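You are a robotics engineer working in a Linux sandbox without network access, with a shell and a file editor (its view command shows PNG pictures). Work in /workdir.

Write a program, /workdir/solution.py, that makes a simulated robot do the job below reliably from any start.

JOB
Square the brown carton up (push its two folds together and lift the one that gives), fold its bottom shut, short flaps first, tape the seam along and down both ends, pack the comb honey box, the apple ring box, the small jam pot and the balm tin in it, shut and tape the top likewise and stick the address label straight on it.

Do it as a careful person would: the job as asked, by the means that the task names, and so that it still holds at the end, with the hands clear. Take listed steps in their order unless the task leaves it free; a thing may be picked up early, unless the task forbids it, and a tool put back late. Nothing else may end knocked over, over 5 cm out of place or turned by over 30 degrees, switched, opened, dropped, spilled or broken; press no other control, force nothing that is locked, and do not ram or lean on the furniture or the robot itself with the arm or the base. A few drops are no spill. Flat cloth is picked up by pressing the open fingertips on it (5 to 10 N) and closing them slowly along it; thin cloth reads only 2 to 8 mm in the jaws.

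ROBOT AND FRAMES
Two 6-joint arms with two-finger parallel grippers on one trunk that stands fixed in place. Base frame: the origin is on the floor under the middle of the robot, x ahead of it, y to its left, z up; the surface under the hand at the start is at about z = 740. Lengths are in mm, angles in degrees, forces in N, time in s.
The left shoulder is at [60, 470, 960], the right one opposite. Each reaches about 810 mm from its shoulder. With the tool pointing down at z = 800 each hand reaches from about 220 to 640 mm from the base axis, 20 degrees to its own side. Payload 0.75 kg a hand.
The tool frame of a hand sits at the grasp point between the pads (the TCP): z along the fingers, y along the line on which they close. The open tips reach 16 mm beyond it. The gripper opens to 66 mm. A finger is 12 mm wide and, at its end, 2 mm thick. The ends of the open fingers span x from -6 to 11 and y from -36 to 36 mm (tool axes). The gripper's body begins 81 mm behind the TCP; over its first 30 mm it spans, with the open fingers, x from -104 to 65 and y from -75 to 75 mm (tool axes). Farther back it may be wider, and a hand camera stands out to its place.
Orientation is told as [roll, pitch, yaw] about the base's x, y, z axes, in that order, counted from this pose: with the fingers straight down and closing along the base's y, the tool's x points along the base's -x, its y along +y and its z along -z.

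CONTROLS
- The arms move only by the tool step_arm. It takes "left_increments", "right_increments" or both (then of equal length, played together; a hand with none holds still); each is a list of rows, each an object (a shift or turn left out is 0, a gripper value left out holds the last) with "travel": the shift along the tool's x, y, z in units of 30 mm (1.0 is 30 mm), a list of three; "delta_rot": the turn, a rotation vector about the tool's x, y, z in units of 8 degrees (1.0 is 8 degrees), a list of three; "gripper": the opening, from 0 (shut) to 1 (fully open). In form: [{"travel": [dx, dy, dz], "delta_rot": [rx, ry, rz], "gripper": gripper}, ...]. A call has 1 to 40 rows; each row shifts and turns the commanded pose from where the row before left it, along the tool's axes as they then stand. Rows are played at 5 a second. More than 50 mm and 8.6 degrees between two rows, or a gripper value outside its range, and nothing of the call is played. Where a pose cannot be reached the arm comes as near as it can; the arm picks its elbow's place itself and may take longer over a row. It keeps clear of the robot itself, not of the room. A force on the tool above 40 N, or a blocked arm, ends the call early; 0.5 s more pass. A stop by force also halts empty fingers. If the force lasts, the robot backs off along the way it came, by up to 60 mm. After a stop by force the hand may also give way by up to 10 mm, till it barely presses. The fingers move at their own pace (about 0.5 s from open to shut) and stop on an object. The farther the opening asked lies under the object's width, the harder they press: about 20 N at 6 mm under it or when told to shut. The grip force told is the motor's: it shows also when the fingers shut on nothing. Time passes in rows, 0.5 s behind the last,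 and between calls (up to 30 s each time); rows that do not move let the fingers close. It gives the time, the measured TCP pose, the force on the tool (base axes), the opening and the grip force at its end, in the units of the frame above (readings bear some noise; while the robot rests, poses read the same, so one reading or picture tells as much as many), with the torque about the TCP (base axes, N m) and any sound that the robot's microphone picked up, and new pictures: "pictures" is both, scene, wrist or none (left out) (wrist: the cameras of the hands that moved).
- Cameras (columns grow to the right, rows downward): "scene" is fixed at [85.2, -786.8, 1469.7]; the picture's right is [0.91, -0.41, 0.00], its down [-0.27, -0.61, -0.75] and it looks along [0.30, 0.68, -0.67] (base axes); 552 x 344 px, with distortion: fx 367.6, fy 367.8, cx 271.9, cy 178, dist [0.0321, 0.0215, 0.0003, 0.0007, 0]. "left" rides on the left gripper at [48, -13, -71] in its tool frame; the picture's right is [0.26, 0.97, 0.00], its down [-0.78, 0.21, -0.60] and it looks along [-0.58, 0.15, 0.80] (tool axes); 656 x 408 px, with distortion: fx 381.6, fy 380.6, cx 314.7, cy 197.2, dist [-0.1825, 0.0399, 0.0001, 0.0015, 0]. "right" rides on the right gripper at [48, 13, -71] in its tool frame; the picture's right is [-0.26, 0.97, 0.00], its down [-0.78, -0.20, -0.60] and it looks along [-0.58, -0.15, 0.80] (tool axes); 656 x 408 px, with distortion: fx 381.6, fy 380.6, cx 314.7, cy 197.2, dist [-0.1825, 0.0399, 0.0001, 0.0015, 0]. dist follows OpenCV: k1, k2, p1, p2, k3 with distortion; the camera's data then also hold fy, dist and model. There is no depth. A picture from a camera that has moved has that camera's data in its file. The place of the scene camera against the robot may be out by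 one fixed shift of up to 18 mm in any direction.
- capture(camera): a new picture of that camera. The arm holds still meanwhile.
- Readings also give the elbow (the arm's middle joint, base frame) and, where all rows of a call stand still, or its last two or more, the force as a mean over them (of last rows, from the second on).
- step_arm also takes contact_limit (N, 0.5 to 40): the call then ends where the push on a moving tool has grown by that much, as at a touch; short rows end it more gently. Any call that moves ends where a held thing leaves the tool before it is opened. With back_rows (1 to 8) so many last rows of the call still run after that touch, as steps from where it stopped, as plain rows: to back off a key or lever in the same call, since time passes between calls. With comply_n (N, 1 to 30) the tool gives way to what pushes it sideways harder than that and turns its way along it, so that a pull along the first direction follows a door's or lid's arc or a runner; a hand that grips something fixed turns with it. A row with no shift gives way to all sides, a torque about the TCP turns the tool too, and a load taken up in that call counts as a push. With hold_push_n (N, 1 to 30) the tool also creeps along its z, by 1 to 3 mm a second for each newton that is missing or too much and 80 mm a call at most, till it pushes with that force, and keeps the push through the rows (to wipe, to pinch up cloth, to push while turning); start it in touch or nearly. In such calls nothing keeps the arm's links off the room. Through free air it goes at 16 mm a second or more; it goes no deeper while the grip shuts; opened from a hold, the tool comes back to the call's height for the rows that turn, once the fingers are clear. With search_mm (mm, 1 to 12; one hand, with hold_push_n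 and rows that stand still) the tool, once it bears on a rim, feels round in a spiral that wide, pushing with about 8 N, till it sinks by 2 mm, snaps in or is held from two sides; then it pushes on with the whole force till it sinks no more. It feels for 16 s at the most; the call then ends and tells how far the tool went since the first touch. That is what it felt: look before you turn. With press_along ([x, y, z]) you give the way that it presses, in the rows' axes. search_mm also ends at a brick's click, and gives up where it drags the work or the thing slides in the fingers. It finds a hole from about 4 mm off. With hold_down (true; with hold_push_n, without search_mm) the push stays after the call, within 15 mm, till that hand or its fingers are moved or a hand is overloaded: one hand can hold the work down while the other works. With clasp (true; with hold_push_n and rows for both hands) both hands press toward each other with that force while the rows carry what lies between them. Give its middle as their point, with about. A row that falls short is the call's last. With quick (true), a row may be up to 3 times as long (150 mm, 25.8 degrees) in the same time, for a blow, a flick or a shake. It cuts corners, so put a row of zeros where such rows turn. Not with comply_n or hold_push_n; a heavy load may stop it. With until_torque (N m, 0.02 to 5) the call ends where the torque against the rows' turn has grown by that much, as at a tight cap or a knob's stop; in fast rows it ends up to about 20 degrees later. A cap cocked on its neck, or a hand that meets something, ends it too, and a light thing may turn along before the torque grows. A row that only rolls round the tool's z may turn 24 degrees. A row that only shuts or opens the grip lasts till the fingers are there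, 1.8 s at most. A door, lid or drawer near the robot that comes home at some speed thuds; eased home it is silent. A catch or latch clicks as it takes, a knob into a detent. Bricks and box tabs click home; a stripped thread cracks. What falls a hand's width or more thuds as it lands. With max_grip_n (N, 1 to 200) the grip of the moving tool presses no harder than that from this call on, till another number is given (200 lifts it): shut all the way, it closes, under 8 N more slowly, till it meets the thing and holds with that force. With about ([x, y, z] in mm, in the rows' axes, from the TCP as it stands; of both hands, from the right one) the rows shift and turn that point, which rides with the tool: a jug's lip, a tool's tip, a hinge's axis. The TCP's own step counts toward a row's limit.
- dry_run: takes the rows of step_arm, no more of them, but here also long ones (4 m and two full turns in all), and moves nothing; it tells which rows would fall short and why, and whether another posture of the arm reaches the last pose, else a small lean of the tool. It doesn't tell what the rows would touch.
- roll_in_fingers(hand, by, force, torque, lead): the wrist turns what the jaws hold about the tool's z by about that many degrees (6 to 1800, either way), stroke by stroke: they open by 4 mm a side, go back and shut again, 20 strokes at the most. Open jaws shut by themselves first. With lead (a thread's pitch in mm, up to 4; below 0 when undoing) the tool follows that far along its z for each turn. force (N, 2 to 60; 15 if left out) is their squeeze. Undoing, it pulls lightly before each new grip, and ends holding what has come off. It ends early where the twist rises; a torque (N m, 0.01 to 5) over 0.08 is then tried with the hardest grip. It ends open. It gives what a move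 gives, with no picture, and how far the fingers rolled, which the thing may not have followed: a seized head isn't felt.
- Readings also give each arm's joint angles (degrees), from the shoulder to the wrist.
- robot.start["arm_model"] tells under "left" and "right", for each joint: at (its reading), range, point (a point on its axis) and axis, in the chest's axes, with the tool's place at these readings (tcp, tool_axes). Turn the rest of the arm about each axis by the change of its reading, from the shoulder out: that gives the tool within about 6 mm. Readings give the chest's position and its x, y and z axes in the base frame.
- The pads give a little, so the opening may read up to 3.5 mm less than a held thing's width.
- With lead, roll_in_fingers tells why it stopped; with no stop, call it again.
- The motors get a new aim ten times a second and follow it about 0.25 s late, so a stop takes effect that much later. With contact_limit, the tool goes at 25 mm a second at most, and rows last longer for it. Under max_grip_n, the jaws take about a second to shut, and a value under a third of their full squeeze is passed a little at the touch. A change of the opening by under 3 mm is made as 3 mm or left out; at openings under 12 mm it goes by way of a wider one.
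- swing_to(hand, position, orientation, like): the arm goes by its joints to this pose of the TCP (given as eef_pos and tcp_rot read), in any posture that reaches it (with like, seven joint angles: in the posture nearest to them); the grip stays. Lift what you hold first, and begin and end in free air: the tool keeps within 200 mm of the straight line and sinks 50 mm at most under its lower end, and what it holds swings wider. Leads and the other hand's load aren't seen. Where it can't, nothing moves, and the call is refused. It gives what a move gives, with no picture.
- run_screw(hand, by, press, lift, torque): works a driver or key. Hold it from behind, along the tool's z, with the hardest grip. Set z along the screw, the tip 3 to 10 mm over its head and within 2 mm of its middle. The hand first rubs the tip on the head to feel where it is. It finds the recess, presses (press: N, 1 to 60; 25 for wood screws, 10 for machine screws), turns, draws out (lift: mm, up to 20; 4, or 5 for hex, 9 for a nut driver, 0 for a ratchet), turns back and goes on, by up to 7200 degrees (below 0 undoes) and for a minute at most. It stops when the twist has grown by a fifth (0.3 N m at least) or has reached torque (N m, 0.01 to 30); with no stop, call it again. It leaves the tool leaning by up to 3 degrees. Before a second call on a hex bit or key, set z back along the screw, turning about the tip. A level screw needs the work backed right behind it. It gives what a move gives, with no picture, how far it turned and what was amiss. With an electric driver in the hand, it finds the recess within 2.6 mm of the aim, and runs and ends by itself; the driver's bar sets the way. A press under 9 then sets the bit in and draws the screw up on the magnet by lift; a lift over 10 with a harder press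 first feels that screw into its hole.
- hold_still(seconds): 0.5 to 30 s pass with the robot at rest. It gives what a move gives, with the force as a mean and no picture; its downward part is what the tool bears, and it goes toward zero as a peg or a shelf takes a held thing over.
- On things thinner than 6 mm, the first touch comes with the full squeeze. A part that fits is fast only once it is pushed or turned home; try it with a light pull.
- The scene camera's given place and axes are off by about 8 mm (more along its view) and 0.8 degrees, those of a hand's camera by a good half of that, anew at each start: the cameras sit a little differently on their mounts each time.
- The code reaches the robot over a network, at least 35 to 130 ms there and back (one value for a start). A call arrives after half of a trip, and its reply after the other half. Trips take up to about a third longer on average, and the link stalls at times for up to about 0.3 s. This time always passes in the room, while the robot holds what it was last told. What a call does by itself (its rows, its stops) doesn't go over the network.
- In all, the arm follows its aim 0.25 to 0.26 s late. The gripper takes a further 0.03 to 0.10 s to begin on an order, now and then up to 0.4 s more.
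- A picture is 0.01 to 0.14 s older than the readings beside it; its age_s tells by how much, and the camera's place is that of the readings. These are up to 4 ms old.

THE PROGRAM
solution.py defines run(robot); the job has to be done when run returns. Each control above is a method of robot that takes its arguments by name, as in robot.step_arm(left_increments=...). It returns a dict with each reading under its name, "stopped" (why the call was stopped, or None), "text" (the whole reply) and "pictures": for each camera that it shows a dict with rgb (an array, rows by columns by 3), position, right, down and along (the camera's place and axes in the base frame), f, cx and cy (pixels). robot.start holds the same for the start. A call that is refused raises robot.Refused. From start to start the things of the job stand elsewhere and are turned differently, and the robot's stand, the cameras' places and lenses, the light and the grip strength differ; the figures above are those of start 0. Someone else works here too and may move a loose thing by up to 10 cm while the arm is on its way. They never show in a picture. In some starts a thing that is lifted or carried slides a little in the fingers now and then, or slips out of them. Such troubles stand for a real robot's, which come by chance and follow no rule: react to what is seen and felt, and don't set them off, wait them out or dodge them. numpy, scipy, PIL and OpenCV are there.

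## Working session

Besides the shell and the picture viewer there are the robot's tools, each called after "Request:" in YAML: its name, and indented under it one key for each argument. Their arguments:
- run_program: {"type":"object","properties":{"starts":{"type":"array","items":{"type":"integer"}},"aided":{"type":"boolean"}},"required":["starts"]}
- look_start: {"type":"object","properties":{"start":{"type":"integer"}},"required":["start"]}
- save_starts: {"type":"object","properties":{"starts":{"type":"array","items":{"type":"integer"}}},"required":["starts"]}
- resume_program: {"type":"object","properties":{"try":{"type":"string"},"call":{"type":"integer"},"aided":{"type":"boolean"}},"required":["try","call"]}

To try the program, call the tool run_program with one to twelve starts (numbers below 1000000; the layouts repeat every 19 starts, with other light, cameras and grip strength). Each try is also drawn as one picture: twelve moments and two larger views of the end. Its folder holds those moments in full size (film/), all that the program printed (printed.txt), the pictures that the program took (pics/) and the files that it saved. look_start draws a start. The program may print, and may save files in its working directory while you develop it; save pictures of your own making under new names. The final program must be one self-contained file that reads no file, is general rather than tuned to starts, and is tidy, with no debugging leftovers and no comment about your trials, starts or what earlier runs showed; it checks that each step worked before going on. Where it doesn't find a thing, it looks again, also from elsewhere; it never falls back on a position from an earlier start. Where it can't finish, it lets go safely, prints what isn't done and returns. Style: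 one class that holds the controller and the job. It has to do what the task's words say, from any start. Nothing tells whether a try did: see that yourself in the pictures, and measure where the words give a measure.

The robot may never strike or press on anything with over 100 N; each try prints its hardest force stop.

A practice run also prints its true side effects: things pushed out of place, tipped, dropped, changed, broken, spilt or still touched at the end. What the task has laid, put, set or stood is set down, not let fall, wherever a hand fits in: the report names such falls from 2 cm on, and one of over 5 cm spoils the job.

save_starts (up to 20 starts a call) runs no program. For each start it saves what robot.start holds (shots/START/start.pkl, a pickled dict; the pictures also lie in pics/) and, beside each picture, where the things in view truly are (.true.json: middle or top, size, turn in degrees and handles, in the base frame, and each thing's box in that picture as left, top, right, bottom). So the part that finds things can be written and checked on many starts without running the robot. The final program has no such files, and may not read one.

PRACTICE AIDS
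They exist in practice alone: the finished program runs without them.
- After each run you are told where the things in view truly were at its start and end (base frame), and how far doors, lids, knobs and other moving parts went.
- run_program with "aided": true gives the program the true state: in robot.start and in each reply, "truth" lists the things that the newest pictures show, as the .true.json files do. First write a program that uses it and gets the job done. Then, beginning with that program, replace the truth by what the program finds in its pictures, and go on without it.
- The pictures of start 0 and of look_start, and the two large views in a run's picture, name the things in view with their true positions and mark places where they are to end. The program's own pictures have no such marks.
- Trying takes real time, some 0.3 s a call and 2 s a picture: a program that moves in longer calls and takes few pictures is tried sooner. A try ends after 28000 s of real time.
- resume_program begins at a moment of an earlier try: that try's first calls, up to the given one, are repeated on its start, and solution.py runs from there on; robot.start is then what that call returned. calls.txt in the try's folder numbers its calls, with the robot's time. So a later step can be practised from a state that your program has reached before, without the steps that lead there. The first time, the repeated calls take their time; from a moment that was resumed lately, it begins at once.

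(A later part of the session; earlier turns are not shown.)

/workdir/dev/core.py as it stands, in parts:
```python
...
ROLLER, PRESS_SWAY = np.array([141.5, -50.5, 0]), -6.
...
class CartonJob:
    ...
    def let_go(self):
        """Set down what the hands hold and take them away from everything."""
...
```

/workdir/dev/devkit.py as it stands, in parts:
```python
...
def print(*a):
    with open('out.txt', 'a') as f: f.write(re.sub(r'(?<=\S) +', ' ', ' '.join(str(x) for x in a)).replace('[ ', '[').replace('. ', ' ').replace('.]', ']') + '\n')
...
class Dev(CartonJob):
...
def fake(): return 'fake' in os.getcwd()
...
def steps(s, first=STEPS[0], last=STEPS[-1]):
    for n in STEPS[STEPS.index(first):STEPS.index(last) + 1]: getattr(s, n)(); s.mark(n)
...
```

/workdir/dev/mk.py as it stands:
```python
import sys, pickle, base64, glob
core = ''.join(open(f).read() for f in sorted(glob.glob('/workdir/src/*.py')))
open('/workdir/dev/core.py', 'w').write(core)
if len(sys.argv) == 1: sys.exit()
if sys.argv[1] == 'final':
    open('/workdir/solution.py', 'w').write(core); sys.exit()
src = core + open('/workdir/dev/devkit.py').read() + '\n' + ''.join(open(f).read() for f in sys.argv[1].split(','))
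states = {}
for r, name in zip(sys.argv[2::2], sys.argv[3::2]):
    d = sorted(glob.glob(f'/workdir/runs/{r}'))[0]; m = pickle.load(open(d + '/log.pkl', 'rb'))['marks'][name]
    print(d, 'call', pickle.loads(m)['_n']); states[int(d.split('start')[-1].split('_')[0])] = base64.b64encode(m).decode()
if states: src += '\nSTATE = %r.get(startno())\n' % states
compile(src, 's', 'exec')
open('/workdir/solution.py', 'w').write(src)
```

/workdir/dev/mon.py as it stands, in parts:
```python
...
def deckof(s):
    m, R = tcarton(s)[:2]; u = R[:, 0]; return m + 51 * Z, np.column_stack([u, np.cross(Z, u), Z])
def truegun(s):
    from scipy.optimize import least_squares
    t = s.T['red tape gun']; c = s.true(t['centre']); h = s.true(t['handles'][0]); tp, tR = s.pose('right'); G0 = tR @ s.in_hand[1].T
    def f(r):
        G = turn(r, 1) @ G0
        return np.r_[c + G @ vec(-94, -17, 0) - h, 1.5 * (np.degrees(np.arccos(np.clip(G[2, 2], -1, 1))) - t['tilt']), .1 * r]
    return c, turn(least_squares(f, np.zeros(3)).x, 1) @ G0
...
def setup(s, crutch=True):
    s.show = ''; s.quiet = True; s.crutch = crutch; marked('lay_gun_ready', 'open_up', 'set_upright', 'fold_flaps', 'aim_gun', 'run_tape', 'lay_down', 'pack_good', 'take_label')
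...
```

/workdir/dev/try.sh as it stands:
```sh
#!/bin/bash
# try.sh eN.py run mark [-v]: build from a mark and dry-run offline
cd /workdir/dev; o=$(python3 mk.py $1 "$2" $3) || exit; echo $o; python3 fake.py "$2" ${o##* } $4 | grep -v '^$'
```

```bash
cd /workdir; cat src/e_room.py; cat dev/mock.py
```

```text
    # ---------------------------------------------------------------- keeping clear of things

    def arm_balls(self, hand, q, opening):
        """Balls (x, y, z, radius) that cover an arm: its fingers (the first eight), the rest of it, and its load."""
        position, axes = forward(hand, q)
        balls = [(3, side * (opening / 2 + out), z, radius) for side in (-1, 1)
                 for out, z, radius in ((2, 11, 7), (5, -8, 12), (11, -32, 19), (12, -60, 22))]
        balls = np.array(balls + GRIPPER_BALLS + self.load[hand], float)
        balls[:, :3] = position + balls[:, :3] @ axes.T
        forearm = np.linspace(position - 200 * axes[:, 2], elbow(hand, q), 6)[1:]
        return np.vstack([balls[:16], np.column_stack([forearm, np.full(5, 40.)]), balls[16:]])

    @staticmethod
    def boxes(solids):
        """Middles, axes and half sizes of boxes that are given by their corners."""
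        solids = np.array(solids).reshape(-1, 8, 3)
        edges = (solids[:, [4, 2, 1]] - solids[:, :1]).transpose(0, 2, 1)
        sizes = np.linalg.norm(edges, axis=1)
        return solids.mean(axis=1), edges / sizes[:, None], sizes / 2

    @staticmethod
    def gap(balls, boxes):
        """The least distance between balls and boxes."""
        middles, axes, halves = boxes
        over = np.abs((balls[None, :, :3] - middles[:, None]) @ axes) - halves[:, None]
        return (np.linalg.norm(np.maximum(over, 0), axis=2) + np.minimum(over.max(axis=2), 0) - balls[:, 3]).min(initial=np.inf)

    def obstacles(self, *leave_out):
        return self.boxes([solid for name, solids in self.things.items() if name not in leave_out for solid in solids])

    def clearance(self, name):
        """How far a thing is from the others."""
        own, others = self.things[name], [solid for other, solids in self.things.items() if other != name for solid in solids]
        return min(self.gap(np.pad(np.vstack(a), ((0, 0), (0, 1))), self.boxes(b)) for a, b in ((own, others), (others, own)))

    def room(self, q, balls, obstacles, other=None):
        """The least room, in mm or degrees, to the joints' ends, the robot's stand, the table, things and the other arm."""
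        least = min(joint_margin(q) - 3, q[2] - 22, q[4] - 10, self.gap(balls, self.stand) - 38, self.gap(balls, obstacles),
                    (balls[8:21, 2] - balls[8:21, 3]).min() - TABLE - 5)
        if other is not None:
            apart = np.linalg.norm(balls[:, None, :3] - other[None, :, :3], axis=2) - balls[:, 3:] - other[:, 3]
            least = min(least, apart[:21, :21].min() - 20, apart.min() - 10)
        return least

    def leeway(self, left=None, right=None, touch=()):
        """The least room along poses (position, axes[, opening]). The fingers and their load may touch the named things."""
        ways = {hand: way if isinstance(way, list) else [way] for hand, way in zip(HANDS, (left, right)) if way is not None}
        others, touched = self.obstacles(*touch), self.obstacles(*(set(self.things) - set(touch)))
        least, before = np.inf, {}
        for index in range(max(map(len, ways.values()))):
            other = None
            for hand, way in ways.items():
                position, axes, opening = (*way[min(index, len(way) - 1)], None)[:3]
                q = inverse(hand, position, axes)
                if q is None or np.abs(q - before.get(hand, q)).max() > 100:
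                    return -1000. + index
                balls = self.arm_balls(hand, q, self.opening(hand) if opening is None else opening)
                least = min(least, self.room(q, balls, others, other), self.gap(balls[8:21], touched))
                before[hand], other = q, balls
        return least

    def rehearse_rows(self, tracks):
        """Follow rows in thought alone, and note the least room that each arm has on them."""
        obstacles, least = self.obstacles(*self.rehearsal.touch), dict.fromkeys(tracks, np.inf)
        for step in list(zip(*tracks.values()))[::-2][::-1]:
            for hand, (q, opening) in zip(tracks, step):
                self.goal[hand] = q
                self.reading[hand + '_grip_width'] = self.opening(hand) if opening is None else opening
            joints = {hand: self.goal[hand] + self.offset[hand] for hand in HANDS}
            balls = {hand: self.arm_balls(hand, joints[hand], self.opening(hand)) for hand in HANDS}
            for hand in tracks:
                least[hand] = min(least[hand], self.room(joints[hand], balls[hand], obstacles, balls[HANDS[hand == 'left']]))
        self.rehearsal.rooms += least.values()
        return True

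    def rehearse(self, action, style, touch):
        """Go through an action on a copy of the job that moves nothing. Gives how cramped it is and its least room."""
        twin = copy.copy(self)
        twin.goal, twin.things, twin.places, twin.load, twin.reading = map(dict, (self.goal, self.things, self.places, self.load, self.reading))
        twin.rehearsal = SimpleNamespace(touch=touch, rooms=[])
        try:
            getattr(twin, action.__name__)(*style)
        except RuntimeError:
            return 1e9 - len(twin.rehearsal.rooms), -np.inf
        return np.exp(-np.maximum(twin.rehearsal.rooms, -40) / 3).sum(), min(twin.rehearsal.rooms)

    def best_style(self, action, *choices, touch=('carton',)):
        """The values that leave an action the most room, one from each list of choices; earlier ones are preferred."""
        known = {}

        def cost(picks):
            if picks not in known:
                known[picks] = self.rehearse(action, [row[pick] for row, pick in zip(choices, picks)], touch)
            return known[picks][0] + .02 * sum(picks)

        picks = (0,) * len(choices)
        for index in list(range(len(choices))) * 3:
            picks = min((picks[:index] + (pick,) + picks[index + 1:] for pick in range(len(choices[index]))), key=cost)
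        return known[picks][1], [row[pick] for row, pick in zip(choices, picks)]

    def perform(self, action, *choices, **options):
        """Do an action in the style that leaves it the most room."""
        room, style = self.best_style(action, *choices, **options)
        if room < -8:
            raise RuntimeError('there is no room to ' + action.__name__.replace('_', ' '))
        return action(*style)

    def travel(self, hand, position, axes, opening=None, **options):
        """Take an arm through free air to a pose, by the shortest of many ways that keeps clear of everything."""
        start, goal = self.goal[hand] + self.offset[hand], inverse(hand, position, axes)
        if joint_margin(goal) < 0:
            raise RuntimeError(f'the {hand} arm cannot reach {position.round()}')
        if self.rehearsal:
            return self.play({hand: [(goal - self.offset[hand], opening)]})
        width = max(self.opening(hand), opening or 0)
        partner = HANDS[hand == 'left']
        other = self.arm_balls(partner, self.goal[partner] + self.offset[partner], self.opening(partner))
        obstacles, legs = self.obstacles(), {}

        def room(q):
            balls = self.arm_balls(hand, q, width)
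            return min(self.room(q, balls, obstacles, other), (balls[:, 2] - balls[:, 3]).min() - TABLE)

        def leg(a, b):
            key = a.tobytes(), b.tobytes()
            if key not in legs:
                steps = np.linspace(a, b, int(np.abs((b - a) * JOINT_WEIGHT).max() / 2.5) + 3)
                legs[key] = min(room(q) - min(12, ends + 1.5 * min(np.abs(q - start).max(), np.abs(q - goal).max())) for q in steps)
            return legs[key]

        def detours(q):
            place, turned = forward(hand, q)
            home = unit((shoulder(hand) - place) * (1, 1, 0))
            shifts = [Z * 50, Z * 120, Z * 190, -60 * turned[:, 2], Z * 90 - 70 * turned[:, 2], Z * 70 + home * 90, Z * 150 + home * 130]
            return [[]] + [[q] for q in (inverse(hand, place + shift, turned) for shift in shifts) if joint_margin(q) > 3]

        ends = min(room(start), room(goal)) - 2
        ways = [[start, *first, *middle, *last, goal] for first in detours(start) for last in detours(goal)
                for middle in ([], [vec(*REST[hand])], [np.r_[REST[hand][:3], (start + goal)[3:] / 2]])]
        ways.sort(key=lambda way: np.abs(np.diff(way, axis=0) * JOINT_WEIGHT).sum() + 5 * len(way))
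        for shortfall in (0, -6):
            for way in ways:
                if all(leg(a, b) >= shortfall for a, b in zip(way, way[1:])):
                    return self.move_joints(**{hand: way[1:]}, opening=opening, speed=130 if self.load[hand] else 220, **options)
        raise RuntimeError(f'the {hand} arm finds no free way to {position.round()}')

    def drag(self, name, spot, shift, spin=0, tilts=(0, 9, -9)):
        """Slide a thing over the table with the finger ends pressed on a spot of its top. False if no hand has room to."""
        def way(swing, tilt):
            return [tip(spot + share * shift + up * Z, turn(Z, swing + share * spin) @ frame(-Z, x=X) @ turn(Y, tilt), 30 if spin else 16)
                    for share, up in ((0, 70), (0, 25), (0, 9), (0, -3), (1, -3), (1, 70))]

        own = self.things.pop(name)
        room, hand, poses = max(((min(15, self.leeway(**{hand: way(swing, tilt)})) - abs(tilt) / 3, hand, way(swing, tilt))
                                 for hand in HANDS[::-1] for swing in range(0, 360, 20) for tilt in tilts), key=lambda option: option[0])
        self.things[name] = own
        if room > 0:
            self.park(HANDS[hand == 'left'])
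            self.travel(hand, *poses[0])
            self.move(**{hand: poses[1]}, rest=1)
            self.settle(hand)
            self.move(**{hand: poses[2]}, speed=30, rest=1)
            higher = (self.feel_down(hand)[0] - spot[2]) * Z
            self.move(**{hand: [(position + higher, axes) for position, axes, _ in poses[3:5]]}, speed=35, spin=10, rest=1)
            self.move(**{hand: poses[5]})
        return room > 0

    def park(self, *hands):
        for hand in hands:
            if np.abs(self.goal[hand] + self.offset[hand] - REST[hand]).max() > 3:
                self.travel(hand, *forward(hand, REST[hand]))
from lib import *
import traceback
class Mock(CartonJob):
    """records joint tracks, no robot"""
    def __init__(s):
        s.load = {h: [] for h in HANDS}; s.stand = s.boxes([block(*part) for part in STAND]); s.in_hand = GUN_GRIP
        s.offset = {h: np.zeros(6) for h in HANDS}; s.goal = {h: vec(*REST[h]) for h in HANDS}; s.reading = {h + '_grip_width': 66 for h in HANDS}; s.things = {}; s.rec = []; s.tag = ''; s.jump = True; s.rehearsal = None; s.goods = {}; s.misses = []
    def read_joints(s, h): return s.goal[h]
    def settle(s, *a, **k): pass
    def mark(s, n): pass
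    def travel(s, h, p, R, opening=None, **k):
        if not s.jump: return super().travel(h, p, R, opening, **k)
        q = inverse(h, p, R)
        if joint_margin(q) < 0: raise RuntimeError(f'{h} cannot reach {p.round()}')
        return s.play({h: [(q, opening)]})
    def play(s, tracks, **k):
        if s.rehearsal: return s.rehearse_rows(tracks)
        line = next((f.name for f in traceback.extract_stack()[::-1] if f.name not in ('play', 'move', 'move_both', 'travel', 'shift', 'grip', 'move_joints', 'roll')), 0)
        for step in zip(*tracks.values()):
            for h, (q, o) in zip(tracks, step):
                s.goal[h] = q
                if o is not None: s.reading[h + '_grip_width'] = o
            s.rec.append((line, dict(s.goal), {h: s.opening(h) for h in HANDS}, list(tracks), {h: list(s.load[h]) for h in HANDS}, dict(s.things)))
        return True
    def worst(s, every=2):
        W = {}; keep = s.load
        for line, Q, O, moved, load, things in s.rec[::every]:
            s.load = load; B = {h: s.arm_balls(h, Q[h], O[h]) for h in HANDS}; a, b = B.values()
            v = {'apart': (np.linalg.norm(a[:, None, :3] - b[None, :, :3], axis=2) - a[:, 3:] - b[:, 3]).min() - 20}
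            for h in moved:
                q = Q[h]; c = h[0]; v.update({c + 'lim': joint_margin(q) - 3, c + 'q3': q[2] - 22, c + 'q5': q[4] - 10, c + 'stand': s.gap(B[h], s.stand) - 38, c + 'table': (B[h][8:21, 2] - B[h][8:21, 3]).min() - TABLE - 5})
                for n, so in things.items():
                    if n != 'carton': v[c + n[:9]] = s.gap(B[h], s.boxes(so))
            for k, x in v.items():
                if k not in W or x < W[k][0]: W[k] = (x, line)
        s.load = keep; s.rec = []
        return ' '.join(f'{k}={x:.0f}@{l}' for k, (x, l) in sorted(W.items(), key=lambda i: i[1][0]) if x < 15)
    def attempt(s, f, *a):
        try: f(*a); return s.worst()
        except RuntimeError as e:
            s.rec = []; return 'FAIL ' + str(e) + ' @' + str([f.lineno for f in traceback.extract_tb(e.__traceback__)][1:3])
def standing(c, yaw, dz, flaps=0):
    s = Mock(); s.note_carton(s.shape(vec(*c, dz - 51), turn(Z, yaw) @ turn(X, -90), 90, [[flaps] * 4, [0 if dz > 900 else 90] * 4])); return s
from lay import layouts
LAY = layouts()
def furnish(s, k, skip=()):
    for n, t in LAY[k].items():
        if n in ('comb honey box', 'apple ring box', 'small jam pot', 'balm tin', 'label feeder', 'red tape gun', 'address label', 'leaflet') and n not in skip:
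            h = vec(*t['size']) / 2 + .5; s.things[n] = [vec(*t['centre']) + block(*[(-a, a) for a in h]) @ turn(Z, t['yaw']).T]
            if n == 'leaflet': s.things[n] = [vec(*t['centre']) + block((-210, 210), (-20, 0), (-160, 165)) @ (turn(Z, t['yaw']) @ turn(X, -33)).T]
            if n == 'red tape gun': del s.things[n]; s.things['tape gun'] = [vec(*t['centre']) + b @ turn(Z, t['yaw']).T for b in (block((-17, 93), (-48, 63), (-29, 31)), block((93, 154), (-63, 5), (-29, 29)), block((-154, -17), (-30, -4), (-29, 20)))]
    return s
def why(s, h, p):
    q = inverse(h, *p[:2])
    if q is None: return 'far'
    b = s.arm_balls(h, q, p[2] if len(p) > 2 and p[2] is not None else 66)
    v = dict(lim=joint_margin(q) - 3, q3=q[2] - 22, q5=q[4] - 10, stand=s.gap(b, s.stand) - 38, table=(b[8:21, 2] - b[8:21, 3]).min() - TABLE - 5)
    for k, so in s.things.items():
        g = [s.gap(x[None], s.boxes(so)) for x in b]; v[f'{k[:9]}#{np.argmin(g)}'] = min(g)
    return ' '.join(f'{k}={x:.0f}' for k, x in sorted(v.items(), key=lambda i: i[1]) if x < 15)
def handpts(pose, n=9):
    """surface samples of the true finger shape and the body"""
    p, R, o = pose; P = []
    for z in np.linspace(17, -66, 28):
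        t = min(17 - z, 62); x0, x1 = -2 - .356 * t, 8 + .204 * t; y0, y1 = .095 * t, 1.8 + .425 * t
        P += [(x, sd * (o / 2 + y), z) for x in np.linspace(x0, x1, 4) for y in (y0, y1) for sd in (-1, 1)]
    for b in (((-27, 27), (-76, 76), (-66, -100)), ((-104, 65), (-32, 32), (-70, -140))): P += list(block(*[np.linspace(*r, n) for r in b]))
    return np.c_[p + np.array(P) @ R.T, np.zeros(len(P))]
```

```bash
cd /workdir/dev; cat > e51.py <<'EOF'
base_roll = Dev.roll
def roll2(s, *spots, **k):
    r = base_roll(s, *spots, **k)
    if not s.rehearsal and not fake() and spots[-1][0] <= 0 and spots[-1][1] < 10 and 'red tape gun' in s.T:
        c, G = truegun(s); o, D = deckof(s); g = (G.T @ D)[0]
        s.trail = getattr(s, 'trail', '') + ' ' + ','.join(f'{x:.0f}' for x in (c + G @ ROLLER - o) @ D) + f'l{np.degrees(np.arctan2(g[0], -g[2])):.0f}' + ''.join(x[0] for x in r).replace('s', 'S')
    if not s.rehearsal and spots[-1][1] >= 130 and getattr(s, 'trail', ''): print('  trail', s.trail); s.trail = ''
    return r
roll2.__name__ = 'roll'; Dev.roll = roll2
def exp(s):
    setup(s, False); steps(s); s.let_go()
EOF
cat e50t.py; grep -n "def play" -A3 devkit.py | head; grep -n "pictures" mon.py devkit.py | head -20; sed -n 120,200p devkit.py | cut -c1-260
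```

```text
def exp(s):
    setup(s, False); steps(s, 'shut_and_tape_top', 'shut_and_tape_top')
49:    def play(s, tracks, **kw):
50-        if s.rehearsal: return s.rehearse_rows(tracks)
51-        s.why = None; n0 = len(s.robot.log); ok = super().play(tracks, **kw); s.why = s.why or next((x["rep"]["stopped"][8:60] for x in s.robot.log[n0:] if x["rep"].get("stopped")), None); L = s.reading; o = f"#{s.robot.n} {L['clock']:.0f}s "
52-        s.robot.log[-1].update(aim=dict(s.aim), goal=dict(s.goal), drift=dict(s.drift), trim=dict(s.trim), offset=dict(s.offset), tracks={h: np.array([t[0] for t in tr]) for h, tr in tracks.items()})
devkit.py:15:        s.log.append(dict(n=s.n, call=name, kw={k: (len(v) if k.endswith('ments') else v) for k, v in kw.items()}, rep={k: v for k, v in rep.items() if k not in ('pictures', 'truth', 'arm_model')}, T=dict(s.T)))
devkit.py:16:        for c, p in (rep.get('pictures') or {}).items(): cv2.imwrite(f'c{s.n:03d}_{c}.png', p['rgb'][..., ::-1])
devkit.py:33:        st['reading'] = {k: v for k, v in s.reading.items() if k not in ('pictures', 'truth', 'arm_model', 'text')}
devkit.py:55:        o = ' '.join((o + (s.status() if kw.get('pictures') else '')).replace('.0,', ',').replace('.0]', ']').replace('.0 ', ' ').split()).replace('[ ', '[')
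    m, R, sq, fl = s.tc()
    if abs(R[2, 1]) > .8:
        u = R[:, 0] * (1 if R[1, 0] < 0 else -1)
        if R[1, 0] > 0: fl = fl[:, [2, 3, 0, 1]]
        if R[2, 1] > 0: fl = fl[::-1][:, [2, 1, 0, 3]]; sq = 180 - sq
        u = unit(u * (1, 1, 0)); R = np.column_stack([u, -Z, np.cross(Z, u)])
    return m, R, sq, fl
def fit_carton(s, shots, guess):
    if fake(): return 999, 999, guess
    r = CartonJob.fit_carton(s, shots, guess); s.fits = getattr(s, 'fits', []) + [r[:2]]; return r
def locate(s, *a, **k):
    s.fits = []; old = s.carton
    try: shots = CartonJob.locate(s, *a, **k); o = ''
    except RuntimeError as e:
        if not getattr(s, 'crutch', 0) or 'should be' not in str(e): print(s.fits); raise
        shots = []; o = 'LOST'
    c = s.carton; o += f'  #{s.robot.n} carton {c.middle[:2].round().astype(int)} y{s.carton_yaw():.0f} sq{c.square:.0f} ' + ' '.join(f'{a}/{b}' for a, b in s.fits)
    if 'brown carton' in s.T and not fake():
        m, R, sq, fl = tcarton(s); e = np.r_[c.middle - m, wrap(s.carton_yaw() - np.degrees(np.arctan2(R[1, 0], R[0, 0]))), c.square - sq]
        if np.abs(e).max() > 3.5: o += f' err{e.round().astype(int)}'
        if np.abs(fl - c.flaps).max() > 8 or ((fl > 8) & (fl < 86)).any(): o += f' {c.flaps[0].round().astype(int)} true{fl.round().astype(int).ravel()}'
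        if getattr(s, 'crutch', 0) and (np.abs(e).max() > 9 or 'LOST' in o): s.note_carton(s.shape(m, R, sq, np.where(fl > 85, 90, fl))); o += ' CRUTCH'
    print(' '.join(o.split()).replace('[ ', '[')); return shots
Dev.fit_carton = fit_carton; Dev.locate = locate
def marked(*names):
    for n in names:
        def f(s, *a, _n=n, **k):
            r = getattr(CartonJob, _n)(s, *a, **k)
            if not s.rehearsal: s.mark(next(_n + x for x in ('', '2', '3', '4', '5', '6', '7', '8', '9', 'x') if _n + x not in s.marks or x == 'x'))
            return r
        f.__name__ = n; setattr(Dev, n, f)
STEPS = ['square_carton', 'shut_and_tape_bottom', 'turn_carton_over', 'pack_goods', 'shut_and_tape_top', 'put_gun_back', 'label_carton']
def steps(s, first=STEPS[0], last=STEPS[-1]):
    for n in STEPS[STEPS.index(first):STEPS.index(last) + 1]: getattr(s, n)(); s.mark(n)
def trace(s, *names):
    """carton pose after each move"""
    base = CartonJob.move
    def move(s, *a, **k):
        if s.rehearsal or names and not any(f.name in names for f in traceback.extract_stack()): return base(s, *a, **k)
        q = s.quiet; r = base(s, *a, **k); s.look('scene'); m, R, sq, fl = s.tc(); u = R[:, 0] * -np.sign(R[1, 0]); line = next(f.lineno for f in traceback.extract_stack()[::-1] if f.name not in ('move', 'move_both', 'shift', 'roll', '<lambda>'))
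        print(f' #{s.robot.n}', m.round().astype(int), f'{np.degrees(np.arctan2(u[1], u[0])):.1f} sq{sq:.0f}', fl[int(R[2, 1] > 0)].round().astype(int), *[h[0] + str((s.pose(h)[0] - s.goal_pose(h)[0]).round().astype(int)) + f'{np.linalg.norm(s.force(h)):.0f}N'
    Dev.move = move
Dev.trace = trace
```

```bash
cd /workdir/dev; timeout 500 ./try.sh mon.py,e51.py,e50t.py 073_start114 pack_goods 2>&1 | tail -20 | cut -c1-220; python3 mk.py mon.py,e51.py; tail -5 /workdir/solution.py
```

```text
/workdir/runs/073_start114 call 302
== set_upright #302 815s cpu1
  crease_short_flaps room 5 [-17, 0]
  shut_flaps room 6 [-27, 0]
== fold_flaps #332 894s cpu4
== aim_gun #344 921s cpu5
== run_tape #377 1004s cpu8
  tape 100 100 100 100 100 100 100 100 100 100 100 100 100 100 100 100
== shut_and_tape_top #382 1019s cpu9
    if not s.rehearsal and spots[-1][1] >= 130 and getattr(s, 'trail', ''): print('  trail', s.trail); s.trail = ''
    return r
roll2.__name__ = 'roll'; Dev.roll = roll2
def exp(s):
    setup(s, False); steps(s); s.let_go()
```

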